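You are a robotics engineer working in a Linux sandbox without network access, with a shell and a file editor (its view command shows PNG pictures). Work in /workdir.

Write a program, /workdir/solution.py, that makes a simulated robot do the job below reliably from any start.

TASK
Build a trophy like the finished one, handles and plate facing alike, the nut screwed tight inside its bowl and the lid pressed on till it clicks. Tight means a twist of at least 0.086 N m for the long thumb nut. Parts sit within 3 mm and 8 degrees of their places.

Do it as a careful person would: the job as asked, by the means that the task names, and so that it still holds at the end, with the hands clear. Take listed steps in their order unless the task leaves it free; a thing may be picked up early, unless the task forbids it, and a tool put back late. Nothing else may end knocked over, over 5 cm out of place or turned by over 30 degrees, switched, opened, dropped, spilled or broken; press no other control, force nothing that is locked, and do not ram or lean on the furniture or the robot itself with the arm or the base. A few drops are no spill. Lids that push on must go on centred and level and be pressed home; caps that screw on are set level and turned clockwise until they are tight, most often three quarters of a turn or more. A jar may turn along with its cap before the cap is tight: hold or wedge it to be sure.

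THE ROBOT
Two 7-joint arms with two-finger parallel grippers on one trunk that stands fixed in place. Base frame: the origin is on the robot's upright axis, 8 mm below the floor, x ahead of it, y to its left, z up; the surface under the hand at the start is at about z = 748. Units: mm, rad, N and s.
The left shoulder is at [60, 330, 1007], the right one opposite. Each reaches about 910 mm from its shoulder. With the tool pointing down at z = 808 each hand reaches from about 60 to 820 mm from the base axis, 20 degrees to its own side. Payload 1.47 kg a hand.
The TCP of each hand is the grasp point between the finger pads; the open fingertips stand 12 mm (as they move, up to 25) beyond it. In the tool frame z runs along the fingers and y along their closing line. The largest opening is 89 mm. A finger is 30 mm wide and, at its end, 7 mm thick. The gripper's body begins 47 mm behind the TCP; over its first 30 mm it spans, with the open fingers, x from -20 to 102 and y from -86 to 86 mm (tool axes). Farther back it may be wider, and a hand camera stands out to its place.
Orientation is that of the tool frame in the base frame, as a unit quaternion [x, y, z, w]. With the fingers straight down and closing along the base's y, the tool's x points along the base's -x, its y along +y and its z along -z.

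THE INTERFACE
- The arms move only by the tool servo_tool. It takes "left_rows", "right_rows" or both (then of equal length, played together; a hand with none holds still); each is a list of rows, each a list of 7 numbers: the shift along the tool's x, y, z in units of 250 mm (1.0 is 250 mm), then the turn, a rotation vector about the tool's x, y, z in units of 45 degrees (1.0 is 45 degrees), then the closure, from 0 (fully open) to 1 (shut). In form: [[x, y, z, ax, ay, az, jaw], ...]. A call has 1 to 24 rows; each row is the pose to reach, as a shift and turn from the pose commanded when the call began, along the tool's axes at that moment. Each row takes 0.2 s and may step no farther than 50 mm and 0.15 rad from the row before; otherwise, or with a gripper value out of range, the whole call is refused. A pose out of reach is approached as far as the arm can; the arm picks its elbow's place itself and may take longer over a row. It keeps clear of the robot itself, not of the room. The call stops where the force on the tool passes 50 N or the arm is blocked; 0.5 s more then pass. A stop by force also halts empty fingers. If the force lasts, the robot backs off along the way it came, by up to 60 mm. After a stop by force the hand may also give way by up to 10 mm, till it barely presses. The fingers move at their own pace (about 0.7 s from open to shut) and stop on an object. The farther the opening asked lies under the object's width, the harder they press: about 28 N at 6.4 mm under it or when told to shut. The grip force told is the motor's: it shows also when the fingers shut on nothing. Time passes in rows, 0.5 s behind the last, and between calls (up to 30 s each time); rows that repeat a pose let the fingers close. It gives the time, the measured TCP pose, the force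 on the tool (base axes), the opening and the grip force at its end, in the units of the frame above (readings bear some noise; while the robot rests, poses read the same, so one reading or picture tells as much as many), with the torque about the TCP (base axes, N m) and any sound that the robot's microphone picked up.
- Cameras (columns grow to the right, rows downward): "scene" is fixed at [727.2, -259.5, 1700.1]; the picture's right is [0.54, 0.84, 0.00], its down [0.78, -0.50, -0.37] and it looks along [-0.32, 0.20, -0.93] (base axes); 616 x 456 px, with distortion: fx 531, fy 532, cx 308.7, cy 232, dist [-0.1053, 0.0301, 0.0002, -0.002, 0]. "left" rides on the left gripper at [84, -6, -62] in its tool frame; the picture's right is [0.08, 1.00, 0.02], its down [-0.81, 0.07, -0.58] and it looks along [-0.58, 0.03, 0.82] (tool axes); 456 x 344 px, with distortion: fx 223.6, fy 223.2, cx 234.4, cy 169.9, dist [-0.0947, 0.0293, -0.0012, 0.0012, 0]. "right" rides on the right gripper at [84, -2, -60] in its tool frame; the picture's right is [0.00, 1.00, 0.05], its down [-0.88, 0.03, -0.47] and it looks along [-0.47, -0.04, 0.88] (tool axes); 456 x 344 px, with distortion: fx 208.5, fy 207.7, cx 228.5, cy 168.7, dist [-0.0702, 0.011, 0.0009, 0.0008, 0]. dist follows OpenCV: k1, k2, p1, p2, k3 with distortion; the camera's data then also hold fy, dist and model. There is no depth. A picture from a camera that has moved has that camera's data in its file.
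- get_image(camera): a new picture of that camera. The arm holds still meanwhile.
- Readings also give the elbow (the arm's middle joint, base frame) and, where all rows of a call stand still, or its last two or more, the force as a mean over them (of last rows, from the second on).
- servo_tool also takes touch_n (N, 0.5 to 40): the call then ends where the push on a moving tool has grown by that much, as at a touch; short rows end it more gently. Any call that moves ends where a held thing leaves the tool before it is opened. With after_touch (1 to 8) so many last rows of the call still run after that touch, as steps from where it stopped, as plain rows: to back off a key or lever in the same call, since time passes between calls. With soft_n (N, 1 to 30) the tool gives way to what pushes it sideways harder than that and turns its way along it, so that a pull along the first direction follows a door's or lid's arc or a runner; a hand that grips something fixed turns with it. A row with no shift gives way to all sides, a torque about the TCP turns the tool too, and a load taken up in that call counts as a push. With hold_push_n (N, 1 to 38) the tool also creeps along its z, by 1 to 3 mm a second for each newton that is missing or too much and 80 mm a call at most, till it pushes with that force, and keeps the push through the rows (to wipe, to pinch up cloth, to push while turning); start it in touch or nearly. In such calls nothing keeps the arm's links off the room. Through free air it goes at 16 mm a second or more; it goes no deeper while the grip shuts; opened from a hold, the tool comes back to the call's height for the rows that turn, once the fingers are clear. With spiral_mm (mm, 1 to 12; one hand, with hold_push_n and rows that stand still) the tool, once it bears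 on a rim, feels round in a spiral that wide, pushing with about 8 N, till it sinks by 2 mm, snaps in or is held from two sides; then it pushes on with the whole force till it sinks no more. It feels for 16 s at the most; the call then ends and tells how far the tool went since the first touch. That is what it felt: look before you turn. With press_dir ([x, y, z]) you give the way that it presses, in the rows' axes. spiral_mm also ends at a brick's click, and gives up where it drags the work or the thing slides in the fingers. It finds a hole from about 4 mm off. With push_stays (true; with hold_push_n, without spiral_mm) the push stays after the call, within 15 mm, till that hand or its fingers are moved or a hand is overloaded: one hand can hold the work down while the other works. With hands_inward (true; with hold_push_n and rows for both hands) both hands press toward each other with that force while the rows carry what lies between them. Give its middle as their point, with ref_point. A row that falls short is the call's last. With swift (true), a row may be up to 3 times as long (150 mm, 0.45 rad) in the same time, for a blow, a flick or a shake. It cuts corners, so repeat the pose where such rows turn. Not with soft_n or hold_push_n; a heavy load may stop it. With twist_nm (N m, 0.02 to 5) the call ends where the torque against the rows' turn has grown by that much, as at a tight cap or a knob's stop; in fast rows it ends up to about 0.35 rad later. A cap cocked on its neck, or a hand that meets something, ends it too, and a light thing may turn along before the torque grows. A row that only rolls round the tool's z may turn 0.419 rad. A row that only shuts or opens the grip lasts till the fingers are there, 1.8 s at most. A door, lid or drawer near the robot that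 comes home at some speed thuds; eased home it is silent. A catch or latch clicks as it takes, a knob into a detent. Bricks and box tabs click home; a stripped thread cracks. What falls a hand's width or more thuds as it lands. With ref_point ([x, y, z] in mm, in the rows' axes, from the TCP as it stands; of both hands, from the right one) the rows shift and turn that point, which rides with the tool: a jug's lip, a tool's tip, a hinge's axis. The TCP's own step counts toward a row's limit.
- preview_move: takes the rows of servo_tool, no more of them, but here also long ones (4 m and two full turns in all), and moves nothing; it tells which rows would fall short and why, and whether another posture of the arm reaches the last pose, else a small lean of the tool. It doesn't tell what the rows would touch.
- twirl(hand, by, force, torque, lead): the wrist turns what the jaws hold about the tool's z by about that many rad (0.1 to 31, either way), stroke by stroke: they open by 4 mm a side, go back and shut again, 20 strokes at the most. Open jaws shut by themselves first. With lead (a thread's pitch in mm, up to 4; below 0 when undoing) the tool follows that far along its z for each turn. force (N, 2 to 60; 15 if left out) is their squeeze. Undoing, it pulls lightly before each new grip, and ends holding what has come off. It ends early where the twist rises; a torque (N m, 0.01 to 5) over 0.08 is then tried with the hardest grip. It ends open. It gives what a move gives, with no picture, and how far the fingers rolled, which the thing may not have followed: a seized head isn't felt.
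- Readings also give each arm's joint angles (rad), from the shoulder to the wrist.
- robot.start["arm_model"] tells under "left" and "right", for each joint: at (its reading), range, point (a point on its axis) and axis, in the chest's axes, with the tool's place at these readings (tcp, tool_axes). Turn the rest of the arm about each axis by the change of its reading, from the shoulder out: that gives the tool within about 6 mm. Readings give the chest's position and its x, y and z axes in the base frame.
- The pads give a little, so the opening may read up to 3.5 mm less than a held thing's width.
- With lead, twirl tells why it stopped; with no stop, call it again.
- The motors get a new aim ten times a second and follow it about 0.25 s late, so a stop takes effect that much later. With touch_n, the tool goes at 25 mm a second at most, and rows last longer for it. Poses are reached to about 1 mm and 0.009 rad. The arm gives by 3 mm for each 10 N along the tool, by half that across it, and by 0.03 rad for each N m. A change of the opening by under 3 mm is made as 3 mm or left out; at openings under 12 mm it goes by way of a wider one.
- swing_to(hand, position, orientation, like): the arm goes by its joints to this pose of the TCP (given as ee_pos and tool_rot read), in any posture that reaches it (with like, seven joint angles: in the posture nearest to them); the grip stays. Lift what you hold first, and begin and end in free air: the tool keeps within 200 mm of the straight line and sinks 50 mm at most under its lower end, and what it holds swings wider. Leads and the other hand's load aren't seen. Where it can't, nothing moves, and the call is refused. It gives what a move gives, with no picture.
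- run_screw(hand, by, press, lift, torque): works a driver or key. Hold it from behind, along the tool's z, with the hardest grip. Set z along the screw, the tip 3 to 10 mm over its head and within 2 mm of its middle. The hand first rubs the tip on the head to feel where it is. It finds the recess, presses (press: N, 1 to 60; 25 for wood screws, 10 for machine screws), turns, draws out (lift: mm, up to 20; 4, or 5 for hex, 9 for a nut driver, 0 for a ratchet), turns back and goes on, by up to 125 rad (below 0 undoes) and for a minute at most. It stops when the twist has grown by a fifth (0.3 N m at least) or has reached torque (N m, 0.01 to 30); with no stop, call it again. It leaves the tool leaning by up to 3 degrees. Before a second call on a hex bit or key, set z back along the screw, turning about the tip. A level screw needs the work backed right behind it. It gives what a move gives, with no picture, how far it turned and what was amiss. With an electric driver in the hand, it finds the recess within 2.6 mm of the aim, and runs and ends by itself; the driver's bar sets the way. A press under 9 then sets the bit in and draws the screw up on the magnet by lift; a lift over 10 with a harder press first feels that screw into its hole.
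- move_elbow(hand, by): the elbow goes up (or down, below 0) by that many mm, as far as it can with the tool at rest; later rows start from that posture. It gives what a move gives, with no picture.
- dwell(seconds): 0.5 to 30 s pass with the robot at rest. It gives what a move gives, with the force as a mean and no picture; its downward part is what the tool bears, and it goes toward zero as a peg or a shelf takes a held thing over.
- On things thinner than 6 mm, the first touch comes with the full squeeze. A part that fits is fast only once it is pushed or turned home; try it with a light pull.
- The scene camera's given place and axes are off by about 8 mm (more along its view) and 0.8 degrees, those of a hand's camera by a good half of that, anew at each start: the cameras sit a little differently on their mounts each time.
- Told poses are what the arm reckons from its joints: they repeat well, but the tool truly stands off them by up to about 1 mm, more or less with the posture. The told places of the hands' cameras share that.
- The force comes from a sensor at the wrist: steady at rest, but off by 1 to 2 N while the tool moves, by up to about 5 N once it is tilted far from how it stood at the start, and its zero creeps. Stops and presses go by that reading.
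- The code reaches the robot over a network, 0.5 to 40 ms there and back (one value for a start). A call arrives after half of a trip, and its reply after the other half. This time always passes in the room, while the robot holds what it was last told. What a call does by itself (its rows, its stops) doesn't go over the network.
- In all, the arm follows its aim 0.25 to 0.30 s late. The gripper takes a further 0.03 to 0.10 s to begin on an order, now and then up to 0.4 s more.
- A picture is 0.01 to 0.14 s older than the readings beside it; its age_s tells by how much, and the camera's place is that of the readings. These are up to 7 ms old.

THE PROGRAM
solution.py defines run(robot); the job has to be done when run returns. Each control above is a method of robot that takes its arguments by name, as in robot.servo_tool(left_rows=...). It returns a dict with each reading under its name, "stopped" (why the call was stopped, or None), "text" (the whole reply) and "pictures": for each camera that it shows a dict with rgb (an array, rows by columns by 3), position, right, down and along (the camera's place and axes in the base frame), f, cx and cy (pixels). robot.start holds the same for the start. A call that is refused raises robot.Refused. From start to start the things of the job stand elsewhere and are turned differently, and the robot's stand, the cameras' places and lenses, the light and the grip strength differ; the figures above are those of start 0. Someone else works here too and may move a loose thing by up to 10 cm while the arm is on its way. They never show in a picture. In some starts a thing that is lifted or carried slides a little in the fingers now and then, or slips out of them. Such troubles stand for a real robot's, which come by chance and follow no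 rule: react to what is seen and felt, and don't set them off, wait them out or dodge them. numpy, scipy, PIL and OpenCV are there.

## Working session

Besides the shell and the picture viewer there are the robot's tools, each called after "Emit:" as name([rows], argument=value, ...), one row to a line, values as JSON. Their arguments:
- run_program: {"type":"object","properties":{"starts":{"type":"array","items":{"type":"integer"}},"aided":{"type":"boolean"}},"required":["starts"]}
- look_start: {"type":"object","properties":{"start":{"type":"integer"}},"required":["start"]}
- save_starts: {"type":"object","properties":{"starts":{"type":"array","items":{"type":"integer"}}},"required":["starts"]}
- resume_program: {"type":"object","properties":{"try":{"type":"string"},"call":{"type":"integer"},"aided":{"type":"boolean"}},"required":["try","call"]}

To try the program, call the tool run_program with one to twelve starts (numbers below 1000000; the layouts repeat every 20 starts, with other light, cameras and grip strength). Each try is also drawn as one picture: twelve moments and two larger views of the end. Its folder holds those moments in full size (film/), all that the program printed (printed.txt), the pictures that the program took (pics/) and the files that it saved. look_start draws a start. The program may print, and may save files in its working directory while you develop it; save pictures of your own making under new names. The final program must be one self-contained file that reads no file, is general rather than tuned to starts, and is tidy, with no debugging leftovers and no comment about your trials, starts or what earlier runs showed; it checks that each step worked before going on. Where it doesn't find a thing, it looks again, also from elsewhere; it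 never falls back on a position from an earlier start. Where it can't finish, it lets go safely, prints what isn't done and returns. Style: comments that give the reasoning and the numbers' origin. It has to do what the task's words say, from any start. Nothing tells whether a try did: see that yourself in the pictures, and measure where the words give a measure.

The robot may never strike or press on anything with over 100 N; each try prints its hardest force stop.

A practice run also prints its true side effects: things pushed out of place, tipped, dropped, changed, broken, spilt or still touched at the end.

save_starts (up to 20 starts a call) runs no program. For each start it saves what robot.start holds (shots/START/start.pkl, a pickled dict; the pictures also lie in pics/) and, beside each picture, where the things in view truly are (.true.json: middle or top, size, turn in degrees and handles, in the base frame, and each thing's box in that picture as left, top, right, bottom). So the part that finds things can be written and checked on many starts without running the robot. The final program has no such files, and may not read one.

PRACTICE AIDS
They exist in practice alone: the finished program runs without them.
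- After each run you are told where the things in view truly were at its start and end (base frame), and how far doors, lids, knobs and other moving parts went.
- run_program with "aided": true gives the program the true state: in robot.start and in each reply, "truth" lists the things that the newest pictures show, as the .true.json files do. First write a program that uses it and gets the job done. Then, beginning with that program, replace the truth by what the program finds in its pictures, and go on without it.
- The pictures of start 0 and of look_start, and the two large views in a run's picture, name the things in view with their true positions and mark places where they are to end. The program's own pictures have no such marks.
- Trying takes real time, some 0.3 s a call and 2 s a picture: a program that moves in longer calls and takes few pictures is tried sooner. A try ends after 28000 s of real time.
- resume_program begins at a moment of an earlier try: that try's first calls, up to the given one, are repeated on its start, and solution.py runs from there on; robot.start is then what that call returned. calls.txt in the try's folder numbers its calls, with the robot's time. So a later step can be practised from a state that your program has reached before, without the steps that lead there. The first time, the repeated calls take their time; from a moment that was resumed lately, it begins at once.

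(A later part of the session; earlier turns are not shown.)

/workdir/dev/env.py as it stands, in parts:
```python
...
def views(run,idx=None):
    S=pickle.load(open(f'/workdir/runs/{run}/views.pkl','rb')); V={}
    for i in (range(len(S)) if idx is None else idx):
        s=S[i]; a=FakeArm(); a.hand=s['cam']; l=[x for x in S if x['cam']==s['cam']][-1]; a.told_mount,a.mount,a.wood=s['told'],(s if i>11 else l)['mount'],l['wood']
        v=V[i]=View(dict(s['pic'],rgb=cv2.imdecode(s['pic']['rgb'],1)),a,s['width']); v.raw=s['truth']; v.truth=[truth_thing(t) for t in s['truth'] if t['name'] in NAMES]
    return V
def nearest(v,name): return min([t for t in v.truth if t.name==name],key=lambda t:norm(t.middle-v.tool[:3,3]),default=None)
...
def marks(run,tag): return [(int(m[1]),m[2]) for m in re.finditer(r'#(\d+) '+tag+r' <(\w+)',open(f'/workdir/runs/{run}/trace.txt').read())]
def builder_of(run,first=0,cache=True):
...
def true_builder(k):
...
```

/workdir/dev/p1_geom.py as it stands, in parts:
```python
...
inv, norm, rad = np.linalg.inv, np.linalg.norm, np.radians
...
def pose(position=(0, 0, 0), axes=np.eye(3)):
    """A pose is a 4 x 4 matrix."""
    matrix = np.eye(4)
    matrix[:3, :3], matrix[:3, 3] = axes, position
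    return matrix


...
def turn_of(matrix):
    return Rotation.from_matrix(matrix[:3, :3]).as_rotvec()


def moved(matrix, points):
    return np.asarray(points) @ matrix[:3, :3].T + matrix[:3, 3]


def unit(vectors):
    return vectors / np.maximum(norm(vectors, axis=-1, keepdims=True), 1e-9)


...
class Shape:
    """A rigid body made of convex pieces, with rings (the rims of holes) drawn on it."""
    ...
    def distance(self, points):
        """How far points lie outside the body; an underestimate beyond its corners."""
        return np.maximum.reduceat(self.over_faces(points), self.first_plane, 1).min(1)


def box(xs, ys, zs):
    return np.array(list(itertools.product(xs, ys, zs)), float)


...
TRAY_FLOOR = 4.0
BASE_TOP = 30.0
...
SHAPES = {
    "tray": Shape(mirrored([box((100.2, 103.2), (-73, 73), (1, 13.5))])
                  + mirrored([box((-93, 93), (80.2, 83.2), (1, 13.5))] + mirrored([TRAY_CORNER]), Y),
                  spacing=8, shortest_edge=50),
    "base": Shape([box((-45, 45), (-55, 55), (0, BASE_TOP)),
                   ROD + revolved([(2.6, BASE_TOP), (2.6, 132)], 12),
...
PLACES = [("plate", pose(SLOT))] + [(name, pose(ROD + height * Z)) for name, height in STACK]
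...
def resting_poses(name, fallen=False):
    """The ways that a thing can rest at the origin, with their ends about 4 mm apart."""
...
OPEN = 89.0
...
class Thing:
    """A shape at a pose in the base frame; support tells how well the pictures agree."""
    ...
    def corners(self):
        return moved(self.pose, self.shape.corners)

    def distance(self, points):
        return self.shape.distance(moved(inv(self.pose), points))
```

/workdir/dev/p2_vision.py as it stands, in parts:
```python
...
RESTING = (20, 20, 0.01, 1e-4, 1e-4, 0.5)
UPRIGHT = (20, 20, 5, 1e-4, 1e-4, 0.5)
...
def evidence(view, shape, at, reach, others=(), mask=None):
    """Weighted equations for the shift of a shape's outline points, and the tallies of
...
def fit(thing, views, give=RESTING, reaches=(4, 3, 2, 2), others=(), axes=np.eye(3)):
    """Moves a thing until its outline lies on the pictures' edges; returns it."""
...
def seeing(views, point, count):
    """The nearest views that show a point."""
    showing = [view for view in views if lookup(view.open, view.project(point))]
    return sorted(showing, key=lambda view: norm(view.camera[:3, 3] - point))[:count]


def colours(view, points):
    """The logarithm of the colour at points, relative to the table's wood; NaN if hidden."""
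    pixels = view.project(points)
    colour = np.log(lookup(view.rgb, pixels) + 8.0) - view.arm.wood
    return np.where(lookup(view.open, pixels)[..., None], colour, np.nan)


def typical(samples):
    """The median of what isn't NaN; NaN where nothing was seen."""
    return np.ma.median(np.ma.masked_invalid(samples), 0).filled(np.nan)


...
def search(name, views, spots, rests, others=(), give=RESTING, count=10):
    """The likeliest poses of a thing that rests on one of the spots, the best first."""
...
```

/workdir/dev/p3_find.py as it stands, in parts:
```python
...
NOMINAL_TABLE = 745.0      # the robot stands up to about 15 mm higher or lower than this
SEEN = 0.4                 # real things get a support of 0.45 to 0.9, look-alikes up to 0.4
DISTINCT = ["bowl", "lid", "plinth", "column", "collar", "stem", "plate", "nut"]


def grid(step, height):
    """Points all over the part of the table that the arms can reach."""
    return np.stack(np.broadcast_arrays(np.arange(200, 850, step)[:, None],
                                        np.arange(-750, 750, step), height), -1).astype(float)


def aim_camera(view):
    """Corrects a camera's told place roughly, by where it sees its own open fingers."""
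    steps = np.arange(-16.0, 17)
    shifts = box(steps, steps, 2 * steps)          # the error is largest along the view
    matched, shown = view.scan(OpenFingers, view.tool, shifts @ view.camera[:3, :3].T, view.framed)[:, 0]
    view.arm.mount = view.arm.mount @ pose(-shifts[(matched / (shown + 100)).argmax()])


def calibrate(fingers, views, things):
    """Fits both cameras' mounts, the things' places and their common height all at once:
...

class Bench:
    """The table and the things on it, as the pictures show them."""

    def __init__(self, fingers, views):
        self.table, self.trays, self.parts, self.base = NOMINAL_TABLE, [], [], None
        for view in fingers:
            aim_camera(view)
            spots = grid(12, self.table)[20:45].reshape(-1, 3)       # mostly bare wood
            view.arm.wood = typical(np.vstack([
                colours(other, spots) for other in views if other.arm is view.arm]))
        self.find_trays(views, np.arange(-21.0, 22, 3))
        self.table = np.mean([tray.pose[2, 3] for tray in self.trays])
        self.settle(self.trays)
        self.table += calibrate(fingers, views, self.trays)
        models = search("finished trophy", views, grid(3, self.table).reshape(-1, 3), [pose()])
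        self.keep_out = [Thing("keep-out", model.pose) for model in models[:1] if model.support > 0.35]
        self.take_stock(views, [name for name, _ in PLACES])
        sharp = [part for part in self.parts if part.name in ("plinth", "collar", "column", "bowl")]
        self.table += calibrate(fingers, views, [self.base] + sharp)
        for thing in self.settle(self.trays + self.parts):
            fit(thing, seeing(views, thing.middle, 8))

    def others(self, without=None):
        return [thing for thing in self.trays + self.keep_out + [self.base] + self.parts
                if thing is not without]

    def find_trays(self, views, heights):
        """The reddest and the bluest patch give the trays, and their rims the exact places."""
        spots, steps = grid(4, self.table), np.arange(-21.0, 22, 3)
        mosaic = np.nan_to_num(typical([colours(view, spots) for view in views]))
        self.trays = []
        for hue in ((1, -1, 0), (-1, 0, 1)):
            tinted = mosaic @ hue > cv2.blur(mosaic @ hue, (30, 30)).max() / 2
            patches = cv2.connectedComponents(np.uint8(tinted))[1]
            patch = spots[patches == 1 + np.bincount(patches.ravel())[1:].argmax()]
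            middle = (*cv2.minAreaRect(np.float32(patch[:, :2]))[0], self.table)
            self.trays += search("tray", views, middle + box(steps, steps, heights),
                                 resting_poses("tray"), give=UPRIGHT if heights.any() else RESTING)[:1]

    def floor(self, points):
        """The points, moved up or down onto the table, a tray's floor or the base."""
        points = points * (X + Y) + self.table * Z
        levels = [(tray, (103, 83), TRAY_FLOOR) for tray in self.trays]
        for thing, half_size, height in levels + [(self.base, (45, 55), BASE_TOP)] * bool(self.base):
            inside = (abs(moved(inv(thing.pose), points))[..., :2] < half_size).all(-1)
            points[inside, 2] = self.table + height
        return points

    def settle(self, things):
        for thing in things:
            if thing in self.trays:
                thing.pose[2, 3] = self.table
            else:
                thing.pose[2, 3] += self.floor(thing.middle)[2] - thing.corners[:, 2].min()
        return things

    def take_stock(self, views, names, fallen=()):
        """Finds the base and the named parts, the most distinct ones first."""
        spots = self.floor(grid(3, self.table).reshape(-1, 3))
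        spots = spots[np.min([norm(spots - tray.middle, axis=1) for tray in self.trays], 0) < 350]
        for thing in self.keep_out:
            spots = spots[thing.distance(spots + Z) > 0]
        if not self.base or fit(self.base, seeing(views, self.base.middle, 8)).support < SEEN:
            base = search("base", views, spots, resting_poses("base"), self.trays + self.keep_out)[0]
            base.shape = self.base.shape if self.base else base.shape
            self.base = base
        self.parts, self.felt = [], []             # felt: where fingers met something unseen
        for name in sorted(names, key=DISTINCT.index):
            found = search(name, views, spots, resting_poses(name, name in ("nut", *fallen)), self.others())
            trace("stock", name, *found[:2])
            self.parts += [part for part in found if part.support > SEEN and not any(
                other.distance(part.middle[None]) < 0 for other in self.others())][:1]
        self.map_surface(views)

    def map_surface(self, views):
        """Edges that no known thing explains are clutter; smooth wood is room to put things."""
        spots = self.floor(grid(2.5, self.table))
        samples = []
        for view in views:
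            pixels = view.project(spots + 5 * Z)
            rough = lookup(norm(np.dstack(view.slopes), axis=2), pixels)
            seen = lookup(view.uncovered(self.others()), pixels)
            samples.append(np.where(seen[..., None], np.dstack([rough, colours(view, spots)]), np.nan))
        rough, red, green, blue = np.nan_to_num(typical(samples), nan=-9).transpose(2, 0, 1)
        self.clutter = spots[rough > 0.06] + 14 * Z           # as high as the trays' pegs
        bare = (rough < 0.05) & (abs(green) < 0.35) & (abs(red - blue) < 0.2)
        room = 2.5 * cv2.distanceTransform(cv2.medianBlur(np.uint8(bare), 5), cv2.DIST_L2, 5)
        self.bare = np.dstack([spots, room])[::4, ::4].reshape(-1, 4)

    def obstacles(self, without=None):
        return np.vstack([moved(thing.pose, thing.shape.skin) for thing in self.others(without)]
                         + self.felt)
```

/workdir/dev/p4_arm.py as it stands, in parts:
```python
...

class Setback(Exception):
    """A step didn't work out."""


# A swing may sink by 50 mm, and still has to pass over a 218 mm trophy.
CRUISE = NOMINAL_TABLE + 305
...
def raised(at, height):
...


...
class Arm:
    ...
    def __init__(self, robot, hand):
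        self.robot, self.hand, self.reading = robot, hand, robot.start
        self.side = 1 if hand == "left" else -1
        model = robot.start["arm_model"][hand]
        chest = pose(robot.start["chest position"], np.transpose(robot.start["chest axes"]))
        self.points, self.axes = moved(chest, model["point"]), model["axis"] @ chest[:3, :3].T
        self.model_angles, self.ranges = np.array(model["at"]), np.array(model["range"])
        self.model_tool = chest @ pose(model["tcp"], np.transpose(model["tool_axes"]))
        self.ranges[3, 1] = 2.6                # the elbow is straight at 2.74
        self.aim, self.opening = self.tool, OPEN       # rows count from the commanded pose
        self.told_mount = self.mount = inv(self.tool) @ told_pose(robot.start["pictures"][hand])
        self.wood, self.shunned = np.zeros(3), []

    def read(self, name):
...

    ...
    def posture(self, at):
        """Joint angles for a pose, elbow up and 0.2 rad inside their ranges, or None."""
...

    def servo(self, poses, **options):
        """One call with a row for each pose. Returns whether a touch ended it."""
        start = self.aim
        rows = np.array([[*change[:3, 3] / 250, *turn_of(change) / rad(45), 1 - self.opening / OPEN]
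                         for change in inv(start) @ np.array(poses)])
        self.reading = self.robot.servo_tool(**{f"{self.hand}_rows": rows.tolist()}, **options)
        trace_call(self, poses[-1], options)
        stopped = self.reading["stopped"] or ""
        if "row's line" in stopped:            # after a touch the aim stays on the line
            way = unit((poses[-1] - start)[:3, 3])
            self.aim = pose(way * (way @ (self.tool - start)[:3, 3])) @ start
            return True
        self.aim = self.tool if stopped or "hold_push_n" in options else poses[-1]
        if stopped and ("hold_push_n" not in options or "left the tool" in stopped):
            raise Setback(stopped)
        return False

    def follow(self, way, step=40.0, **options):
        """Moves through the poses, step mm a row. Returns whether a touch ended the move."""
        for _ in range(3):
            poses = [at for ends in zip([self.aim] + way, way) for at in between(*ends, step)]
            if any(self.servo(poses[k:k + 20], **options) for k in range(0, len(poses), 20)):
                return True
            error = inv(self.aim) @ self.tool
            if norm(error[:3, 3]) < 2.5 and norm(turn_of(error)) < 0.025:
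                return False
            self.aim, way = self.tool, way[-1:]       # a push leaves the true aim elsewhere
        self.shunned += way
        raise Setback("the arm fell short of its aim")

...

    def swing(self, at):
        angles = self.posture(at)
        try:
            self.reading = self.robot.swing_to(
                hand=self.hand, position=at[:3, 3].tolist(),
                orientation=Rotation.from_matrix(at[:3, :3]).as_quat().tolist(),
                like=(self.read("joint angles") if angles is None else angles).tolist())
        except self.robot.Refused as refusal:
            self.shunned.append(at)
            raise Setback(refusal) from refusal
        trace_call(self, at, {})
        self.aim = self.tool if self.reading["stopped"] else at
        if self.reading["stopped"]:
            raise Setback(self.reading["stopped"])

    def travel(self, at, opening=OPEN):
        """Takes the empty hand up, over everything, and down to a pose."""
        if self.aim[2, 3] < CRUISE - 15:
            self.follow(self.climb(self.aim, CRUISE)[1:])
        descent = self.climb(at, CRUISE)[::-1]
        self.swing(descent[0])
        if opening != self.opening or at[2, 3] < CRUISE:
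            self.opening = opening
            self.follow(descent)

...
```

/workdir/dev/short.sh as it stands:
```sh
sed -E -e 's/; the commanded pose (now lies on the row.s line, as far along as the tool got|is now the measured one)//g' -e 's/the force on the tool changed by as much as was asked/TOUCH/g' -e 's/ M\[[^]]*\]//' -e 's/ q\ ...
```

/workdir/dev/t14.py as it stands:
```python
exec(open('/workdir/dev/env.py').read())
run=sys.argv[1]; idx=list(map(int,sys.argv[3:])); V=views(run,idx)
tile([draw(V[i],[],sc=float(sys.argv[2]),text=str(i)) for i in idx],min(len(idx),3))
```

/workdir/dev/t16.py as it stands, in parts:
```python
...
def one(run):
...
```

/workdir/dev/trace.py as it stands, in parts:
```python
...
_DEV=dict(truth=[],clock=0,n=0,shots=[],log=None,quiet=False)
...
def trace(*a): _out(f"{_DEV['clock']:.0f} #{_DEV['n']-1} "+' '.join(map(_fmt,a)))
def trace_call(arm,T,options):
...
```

View /workdir/view/s.png

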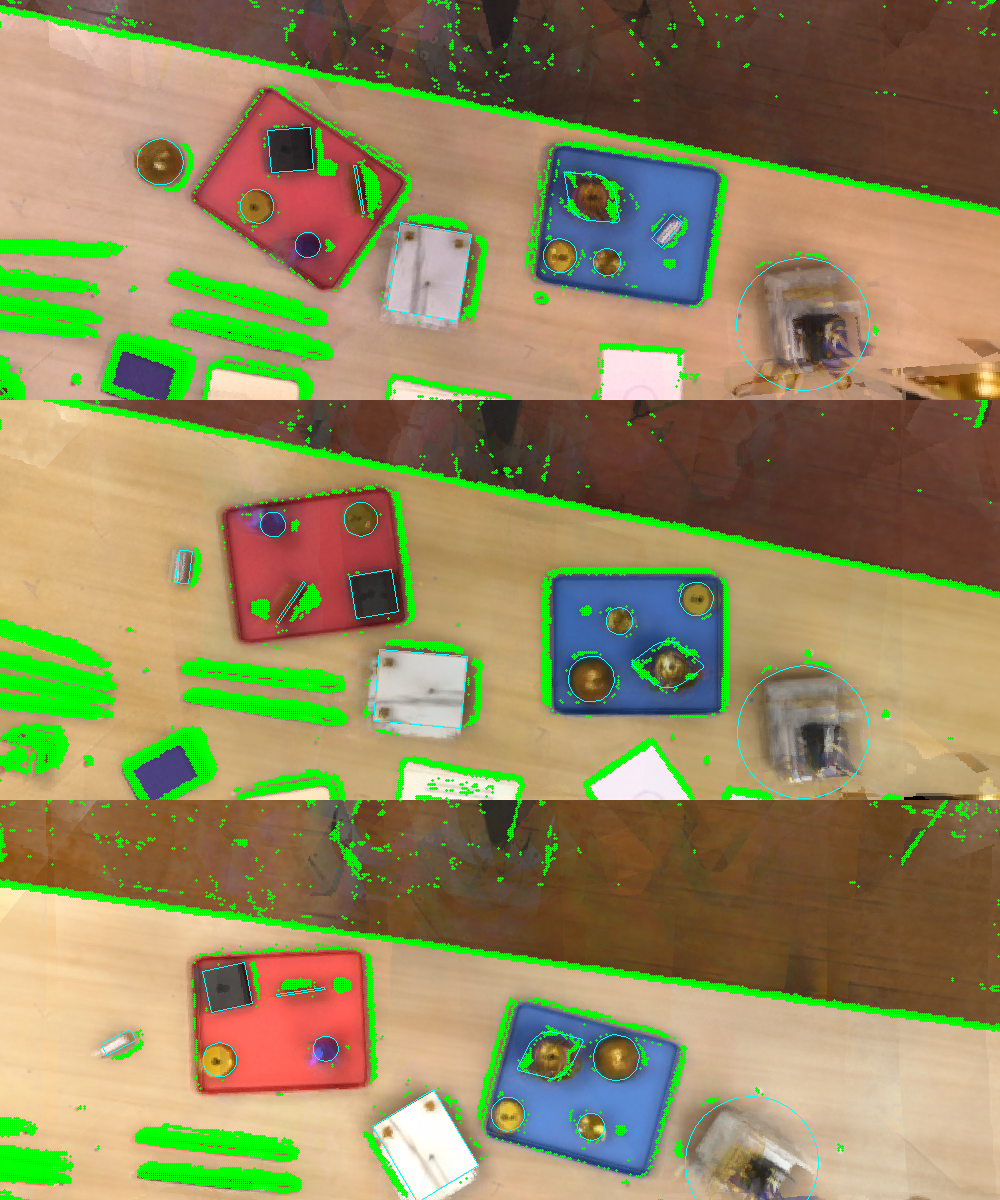

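```bash
cd /workdir && grep -h "twirled\|SNAP" runs/01[3-6]*/trace.txt | grep -v '^    \.' ; grep -h -B3 "twirled" runs/016_start22/trace.txt | cut -c1-420; grep -h -B8 "SETBACK the arm fell" runs/016_start38/trace.txt | cut -c1-200; grep -h "snap" runs/016_start22/trace.txt | cut -c100-400
cat > dev/t17.py <<'EOF'
"support of the next part's seat before it is there, and of the part that is there"
exec(open('/workdir/dev/env.py').read())
_DEV['quiet']=True
for run in sys.argv[1:]:
    M=marks(run,'placed'); out=[]; shape=SHAPES['base']
    for k,(i,n) in enumerate(M[:8]):
        v=views(run,[i])[i]; base=nearest(v,'base'); base.shape=shape
        row=[]
        for name,place in PLACES[k:k+2]:
            seat=base.pose@raised(place,6*(name=='nut')); steps=np.arange(-2.,3)
            f=search(name,[v],seat[:3,3]+box(steps,steps,(0,)),[pose(axes=seat[:3,:3])@r for r in resting_poses(name)])
            row.append(f"{fit(f[0],[v],others=[base]).support*100:.0f}" if f else '-')
        shape=Shape(shape.pieces+[moved(PLACES[k][1],p) for p in SHAPES[n].pieces]); out.append(n[:4]+' '+'/x'.join(row))
    print(run,' '.join(out))
EOF
python3 dev/t17.py 016_start22 016_start13 016_start27 015_start14
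```

```text
604 #40 twirled the twist at the wrist rose to the torque asked for [-0.7 -0.6 -5.9]
640 #43 SNAP 20
777 #68 twirled the twist at the wrist rose to the torque asked for [-0.3  0.9 -6. ]
823 #73 SNAP 28
591 #47 twirled the twist at the wrist rose to the torque asked for [ 0.5  0.3 -6.9]
630 #51 SNAP 20
    . 504.2 l [474.6  76.2 928. ] e[ 0.8 -0.2 -3.5] r2977 F[-0.2 -0.1  0.1] w24.7 q[ 0.2  0.1  0.4  2.  -0.1  1.  -2.6]  ['fingers rolled: 18.675', 'strokes: 7']
    . 571.7 l [474.2  76.6 924.5] e[ 0.4  0.2 -7. ] r2983 F[-0.2  0.1  0.1] w24.7 q[ 0.2  0.1  0.4  2.1 -0.1  1.  -2.6]  ['fingers rolled: 18.85', 'strokes: 7']
    . 590.8 l [474.3  76.7 924.6] e[ 0.5  0.3 -6.9] r14 F[-0.1  0.2  0.2] w24.7 q[ 0.3  0.1  0.3  2.1 -0.   1.   0.3]  ['fingers rolled: 0.017', 'strokes: 2', 'stopped: the twist at the wrist rose to the torque asked for']
591 #47 twirled the twist at the wrist rose to the torque asked for [ 0.5  0.3 -6.9]
    . 75.5 r [ 500.8 -237.8 1050.2] e[-0.5  0.2  0.2] r5 F[-0.1 -0.3 -0.3] w88.8 q[ 0.3 -0.1 -0.1  1.9 -0.   1.3  0.1]  
    . 77.5 r [ 501.  -238.4  840.4] e[-0.3 -0.4  0.3] r5 F[ 0.1 -0.1 -0.2] w88.8 q[ 0.3  0.1 -0.1  2.3  0.   0.7  0. ]  
    . 79.3 r [ 500.8 -238.4 1049.8] e[-0.5 -0.4 -0.2] r4 F[-0.1 -0.4 -0.3] w88.8 q[ 0.3 -0.1 -0.1  1.9 -0.   1.3  0.1]  
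    . 81.2 r [ 299.8 -520.4 1100.3] e[-0.2 -0.4  0.3] r6 F[-0.1 -0.2 -0.4] w88.8 q[-0.6 -0.6 -0.   2.2 -0.   1.5 -0.1]  
    . 84.4 l [ 401.4 -255.5 1050. ] e[-0.9 -0.1  0. ] r3 F[ 0.5 -0.9 -0.3] w88.8 q[ 1.3  0.6  0.   1.3 -1.1  1.3  1.8]  
    . 86.0 l [ 402.2 -255.1  935.3] e[-0.1  0.3 92.3] r3 F[ 0.9 -0.5  0.2] w88.8 q[ 1.3  0.7  0.   1.4 -1.1  1.2  2. ]  ['left hand out of reach, approached as far as the arm can: row 5 (row 5: the ar
    . 86.8 l [ 402.4 -255.1  935.5] e[ 0.1  0.3 92.5] r2 F[ 0.5 -0.5 -0.1] w88.8 q[ 1.3  0.7  0.   1.4 -1.1  1.2  2. ]  ['left hand out of reach, approached as far as the arm can: row 1 (row 1: the ar
    . 87.6 l [ 402.4 -255.1  935.5] e[ 0.1  0.3 92.5] r2 F[ 0.6 -0.4 -0.1] w88.8 q[ 1.3  0.7  0.   1.4 -1.1  1.2  2. ]  ['left hand out of reach, approached as far as the arm can: row 1 (row 1: the ar
88 #12 SETBACK the arm fell short of its aim
 -0.1  1.2  1.1] ['hold_push_n'] ['heard: snap']
016_start22 plat 48/x11 plin 87/x13 coll 75/x45 colu 67/x38 coll 74/x20 stem 57/x20 bowl 66/x16 nut 78/x33
016_start13 plat 79/x35 plin 91/x20 coll 75/x38 colu 73/x46 coll 77/x14 stem 66/x16 bowl 74/x16 nut 79/x37
016_start27 plat 46/x16 plin 86/x28 coll 81/x34 colu 75/x41 coll 80/x26 stem 49/x11 bowl 66/x19
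015_start14 plat 52/x26 plin 82/x28 coll 64/x37 colu 66/x43 coll 59/x24 stem 57/x12 bowl 57/x14 nut 79/x44
```

```bash
cd /workdir && cat > dev/t17.py <<'EOF'
"support of the next part's seat before it is there, and of the part that is there"
exec(open('/workdir/dev/env.py').read())
_DEV['quiet']=True
for run in sys.argv[1:]:
    M=marks(run,'placed'); out=[]; shape=SHAPES['base']
    for k,(i,n) in enumerate(M[:9]):
        v=views(run,[i])[i]; base=nearest(v,'base'); base.shape=shape
        row=[]
        for j,(name,place) in enumerate(PLACES[k:k+2]):
            place=raised(place,6*(name=='nut')); part=Thing(name,base.pose@place)
            if j: base.shape=shape=Shape(shape.pieces+[moved(PLACES[k][1],p) for p in SHAPES[n].pieces],spacing=3.5)
            fit(base,[v],RESTING,(6,4,3,2,2),[part])
            seat=base.pose@place; steps=np.arange(-1.,2)
            p=fit(Thing(name,seat),[v],(1,1,.01,1e-4,1e-4,.1),(3,2,2),[base])
            # the base's edges that the part would hide
            a=np.array(evidence(v,base.shape,base.pose,2)[3])[:,0]-np.array(evidence(v,base.shape,base.pose,2,[p])[3])[:,0]
            row.append(f"{p.support*100:.0f},{norm((p.pose-seat)[:2,3]):.1f},h{a[0]/(a[1]+10)*100:.0f}")
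        out.append(n[:4]+' '+' x'.join(row))
    print(run,' | '.join(out))
EOF
python3 dev/t17.py 016_start22 016_start13 016_start27 015_start14 016_start0
```

```text
016_start22 plat 58,0.5,h27 x11,1.4,h71 | plin 87,1.2,h11 x9,0.6,h10 | coll 75,0.1,h13 x24,1.1,h61 | colu 65,0.6,h7 x12,0.5,h63 | coll 70,0.3,h12 x11,0.3,h67 | stem 58,0.2,h4 x11,0.3,h61 | bowl 67,0.3,h20 x12,0.8,h0 | nut 78,0.2,h0 x29,0.1,h46 | lid 57,0.3,h20
016_start13 plat 77,1.6,h19 x10,3.4,h64 | plin 91,0.3,h15 x6,0.4,h6 | coll 75,0.3,h11 x23,0.4,h57 | colu 74,0.5,h5 x37,0.4,h66 | coll 77,0.1,h8 x6,0.7,h57 | stem 66,0.5,h1 x12,0.3,h62 | bowl 72,0.4,h18 x20,0.2,h0 | nut 79,0.5,h0 x38,0.1,h48 | lid 62,0.2,h17
016_start27 plat 50,1.0,h29 x14,0.4,h52 | plin 87,0.8,h5 x14,0.7,h8 | coll 81,0.3,h8 x22,0.2,h70 | colu 74,0.4,h3 x20,1.5,h76 | coll 74,0.1,h10 x12,0.7,h68 | stem 50,0.1,h8 x7,0.4,h52 | bowl 67,0.2,h20 x20,0.4,h17
015_start14 plat 2,0.5,h0 x2,0.4,h63 | plin 81,0.9,h8 x8,0.9,h0 | coll 64,0.4,h6 x30,0.3,h54 | colu 66,0.2,h2 x39,0.8,h65 | coll 64,0.5,h12 x9,1.8,h21 | stem 56,0.3,h10 x9,0.9,h51 | bowl 55,0.6,h19 x5,1.2,h0 | nut 80,0.5,h0 x21,0.7,h25
016_start0 plat 70,1.3,h17 x11,0.9,h64 | plin 87,0.6,h24 x13,0.7,h4 | coll 78,0.4,h10 x32,1.1,h72 | colu 71,0.5,h5 x35,0.9,h71
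```

```bash
cd /workdir
python3 - <<'EOF'
s=open('dev/p3_find.py').read()
a=s.index('class Bench:')
s=s[:a]+'''class Bench:
    """The table and the things on it, as the pictures show them."""

    def __init__(self, fingers, views):
        self.table, self.trays, self.parts, self.base = NOMINAL_TABLE, [], [], None
        for view in fingers:
            aim_camera(view)
            spots = grid(12, self.table)[20:45].reshape(-1, 3)       # mostly bare wood
            view.arm.wood = view.arm.wood + typical(np.vstack([
                colours(other, spots) for other in views if other.arm is view.arm]))
        self.find_trays(views, np.arange(-21.0, 22, 3))
        self.table = np.mean([tray.pose[2, 3] for tray in self.trays])
        self.table += calibrate(fingers, views, self.settle(self.trays))
        models = search("finished trophy", views, grid(3, self.table).reshape(-1, 3), [pose()])
        self.keep_out = [Thing("keep-out", it.pose) for it in models[:1] if it.support > 0.35]
        self.take_stock(views, [name for name, _ in PLACES])
        sharp = [part for part in self.parts if part.name in SHARP]
        self.table += calibrate(fingers, views, [self.base] + sharp)
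        for thing in self.settle(self.trays + self.parts):
            fit(thing, seeing(views, thing.middle, 8))

    def others(self, without=None):
        return [thing for thing in self.trays + self.keep_out + [self.base] + self.parts
                if thing is not without]

    def named(self, name):
        return [part for part in self.parts if part.name == name]

    def forget(self, name):
        self.parts = [part for part in self.parts if part.name != name]

    def find_trays(self, views, heights):
        """The reddest and the bluest patch give the trays, and their rims the exact places."""
        spots, steps = grid(4, self.table), np.arange(-21.0, 22, 3)
        mosaic = np.nan_to_num(typical([colours(view, spots) for view in views]))
        trays = []
        for hue in ((1, -1, 0), (-1, 0, 1)):
            tinted = mosaic @ hue > cv2.blur(mosaic @ hue, (30, 30)).max() / 2
            patches = cv2.connectedComponents(np.uint8(tinted))[1]
            patch = spots[patches == 1 + np.bincount(patches.ravel())[1:].argmax()]
            middle = (*cv2.minAreaRect(np.float32(patch[:, :2]))[0], self.table)
            trays += search("tray", views, middle + box(steps, steps, heights),
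                            resting_poses("tray"), give=UPRIGHT if heights.any() else RESTING)[:1]
        if all(tray.support < SEEN for tray in trays):
            raise Setback("the trays can't be found")
        self.trays = trays

    def floor(self, points):
        """The points, moved up or down onto the table, a tray's floor or the base."""
        points = points * (X + Y) + self.table * Z
        levels = [(tray, (103, 83), TRAY_FLOOR) for tray in self.trays]
        if self.base:
            levels.append((self.base, (45, 55), BASE_TOP))
        for thing, half_size, height in levels:
            inside = (abs(moved(inv(thing.pose), points))[..., :2] < half_size).all(-1)
            points[inside, 2] = self.table + height
        return points

    def settle(self, things):
        for thing in things:
            if thing in self.trays:
                thing.pose[2, 3] = self.table
            else:
                thing.pose[2, 3] += self.floor(thing.middle)[2] - thing.corners[:, 2].min()
        return things

    def take_stock(self, views, names, fallen=()):
        """Finds the base and the named parts, the most distinct ones first."""
        spots = self.floor(grid(3, self.table).reshape(-1, 3))
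        spots = spots[np.min([norm(spots - tray.middle, axis=1) for tray in self.trays], 0) < 350]
        for thing in self.keep_out:
            spots = spots[thing.distance(spots + Z) > 0]
        if not self.base or fit(self.base, seeing(views, self.base.middle, 8)).support < SEEN:
            found = search("base", views, spots * (X + Y) + self.table * Z, resting_poses("base"),
                           self.trays + self.keep_out)
            if not found or found[0].support < 0.3:           # parts on it hide some of it
                raise Setback("the base can't be found")
            self.base = self.base or found[0]
            self.base.pose = found[0].pose
        self.parts, self.felt = [], []             # felt: where fingers met something unseen
        for name in sorted(names, key=DISTINCT.index):
            rests = resting_poses(name, name in ("nut", *fallen))
            found = search(name, views, self.floor(spots), rests, self.others())
            trace("stock", name, *found[:2])
            self.parts += [part for part in found if part.support > SEEN and not any(
                other.distance(part.middle[None]) < 0 for other in self.others())][:1]

'''+s[s.index('    def map_surface'):]
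s=s.replace('''"stem", "plate", "nut"]
''','''"stem", "plate", "nut"]
SHARP = ["bowl", "plinth", "column", "collar"]     # their edges are fit to calibrate by


class Setback(Exception):
    """A step didn't work out."""
''')
open('dev/p3_find.py','w').write(s)

s=open('dev/p4_arm.py').read()
s=s.replace('''class Setback(Exception):
    """A step didn't work out."""


''','')
a=s.index('    def servo('); b=s.index('    def follow(')
s=s[:a]+'''    def command(self, control, **arguments):
        """Calls one of the robot's controls. Returns why it stopped early, or no words."""
        try:
            self.reading = control(**arguments)
        except self.robot.Refused as refusal:
            raise Setback(refusal) from refusal
        self.heard_click |= "heard: snap" in self.reading["text"]
        return self.reading["stopped"] or ""

    def servo(self, poses, **options):
        """One call with a row for each pose. Returns whether a touch ended it."""
        start = self.aim
        rows = np.array([[*change[:3, 3] / 250, *turn_of(change) / rad(45), 1 - self.opening / OPEN]
                         for change in inv(start) @ np.array(poses)]).tolist()
        stopped = self.command(self.robot.servo_tool, **{f"{self.hand}_rows": rows}, **options)
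        trace_call(self, poses[-1], options)
        if "row's line" in stopped:            # after a touch the aim stays on the line
            way = unit((poses[-1] - start)[:3, 3])
            self.aim = pose(way * (way @ (self.tool - start)[:3, 3])) @ start
            return True
        self.aim = self.tool if stopped or "hold_push_n" in options else poses[-1]
        if stopped and ("hold_push_n" not in options or "left the tool" in stopped):
            raise Setback(stopped)
        return False

'''+s[b:]
a=s.index('    def swing('); b=s.index('    def travel(')
s=s[:a]+'''    def twirl(self, turns, torque):
        """Turns a nut of 1 mm pitch clockwise, or back below 0. Returns whether its twist
        rose to the torque."""
        way, left = float(np.sign(turns)), abs(float(turns)) * 2 * np.pi
        for _ in range(5):                     # a call gets through about three turns
            stopped = self.command(self.robot.twirl, hand=self.hand, by=way * min(left, 30),
                                   force=20, torque=torque, lead=way)
            trace_call(self, self.aim, {})
            self.aim, self.opening = self.tool, self.width
            left -= abs(self.reading["fingers rolled"])
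            if stopped or left < 0.5:
                break
        return "torque asked for" in stopped

    def swing(self, at):
        angles = self.posture(at)
        self.shunned.append(at)                # unless it gets there
        stopped = self.command(
            self.robot.swing_to, hand=self.hand, position=at[:3, 3].tolist(),
            orientation=Rotation.from_matrix(at[:3, :3]).as_quat().tolist(),
            like=(self.read("joint angles") if angles is None else angles).tolist())
        trace_call(self, at, {})
        if stopped:
            self.aim = self.tool
            raise Setback(stopped)
        self.aim = self.shunned.pop()

'''+s[b:]
s=s.replace("self.wood, self.shunned = np.zeros(3), []","self.wood, self.shunned, self.heard_click = np.zeros(3), [], False")
open('dev/p4_arm.py','w').write(s)
EOF
grep -rn "fingers rolled" runs/01[012]*/printed.txt | head -3 | cut -c1-300; grep -rn "rolled" dev/*.py | head; grep -rhoE "heard: [a-z ,]*" runs/*/trace.txt runs/*/printed.txt | sort | uniq -c;  grep -rhoE "stopped[^]]*" runs/*/trace.txt | sed -E 's/[0-9]+//g; s/(left|right) hand//' | sort | uniq -c; grep -rh "spiral_mm" runs/*/trace.txt | sed -E 's/.*spiral_mm//; s/[0-9.]+//g' | sort | uniq -c
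```

```text
runs/011_start14/printed.txt:3:191.2 twirl left [512.3   6.4 938.7] err [ 0.3 -0.1 -2.1] [   -4.63    13.51 -2575.97] stop=None F[-0.1  0.4 -0.1] M[-0.06 -0.01 -0.01] w24.8 g0.0 q[ 0.23  0.35  0.45  1.71 -0.17  1.13 -1.84] ['fingers rolled: 12.008', 'strokes: 5']
runs/011_start14/printed.txt:5:238.4 twirl left [512.    6.1 937. ] err [-0.3 -0.3 -1.7] [  5.47  -5.93 554.01] stop=None F[ 0.2  0.6 -0.4] M[-0.08  0.03 -0.01] w24.8 g0.0 q[ 0.13  0.37  0.57  1.71 -0.23  1.14 -1.25] ['fingers rolled: 12.008', 'strokes: 5']
runs/011_start14/printed.txt:7:285.8 twirl left [512.1   6.5 935.1] err [ 0.1  0.4 -1.9] [ 15.22  -0.17 597.61] stop=None F[ 0.2  0.6 -0.2] M[-0.08  0.03  0.01] w24.8 g0.0 q[ 0.27  0.36  0.41  1.7  -0.16  1.15 -0.69] ['fingers rolled: 12.008', 'strokes: 6']
dev/p4_arm.py:194:            left -= abs(self.reading["fingers rolled"])
      4 heard: snap
      1 heard: thud
      1 stopped in row  (): it sank and bears again, or is held from two sides; the commanded pose is now th'
     10 stopped in row  (): the force on the tool changed by as much as was asked; the commanded pose now '
     53 stopped in row  (): the force on the tool changed by as much as was asked; the commanded pose now l'
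     59 stopped in row  (): the force on the tool changed by as much as was asked; the commanded pose now li'
      1 stopped in row  (): the held thing left the tool; the commanded pose is now the measured one
      1 stopped in row  (): the held thing left the tool; the commanded pose is now the measured one'
      3 stopped: the twist at the wrist rose to the torque asked for'
      8 '] ['the left tool went since the first touch: [, , -]']
      1 '] ['the left tool went since the first touch: [-, , -]', 'stopped in row  (left hand): it sank and bears again, or is held from two sides; the commanded pose is now th']
      4 '] ['the left tool went since the first touch: [-, , -]']
      1 '] ['the right tool went since the first touch: [, -, -]']
```

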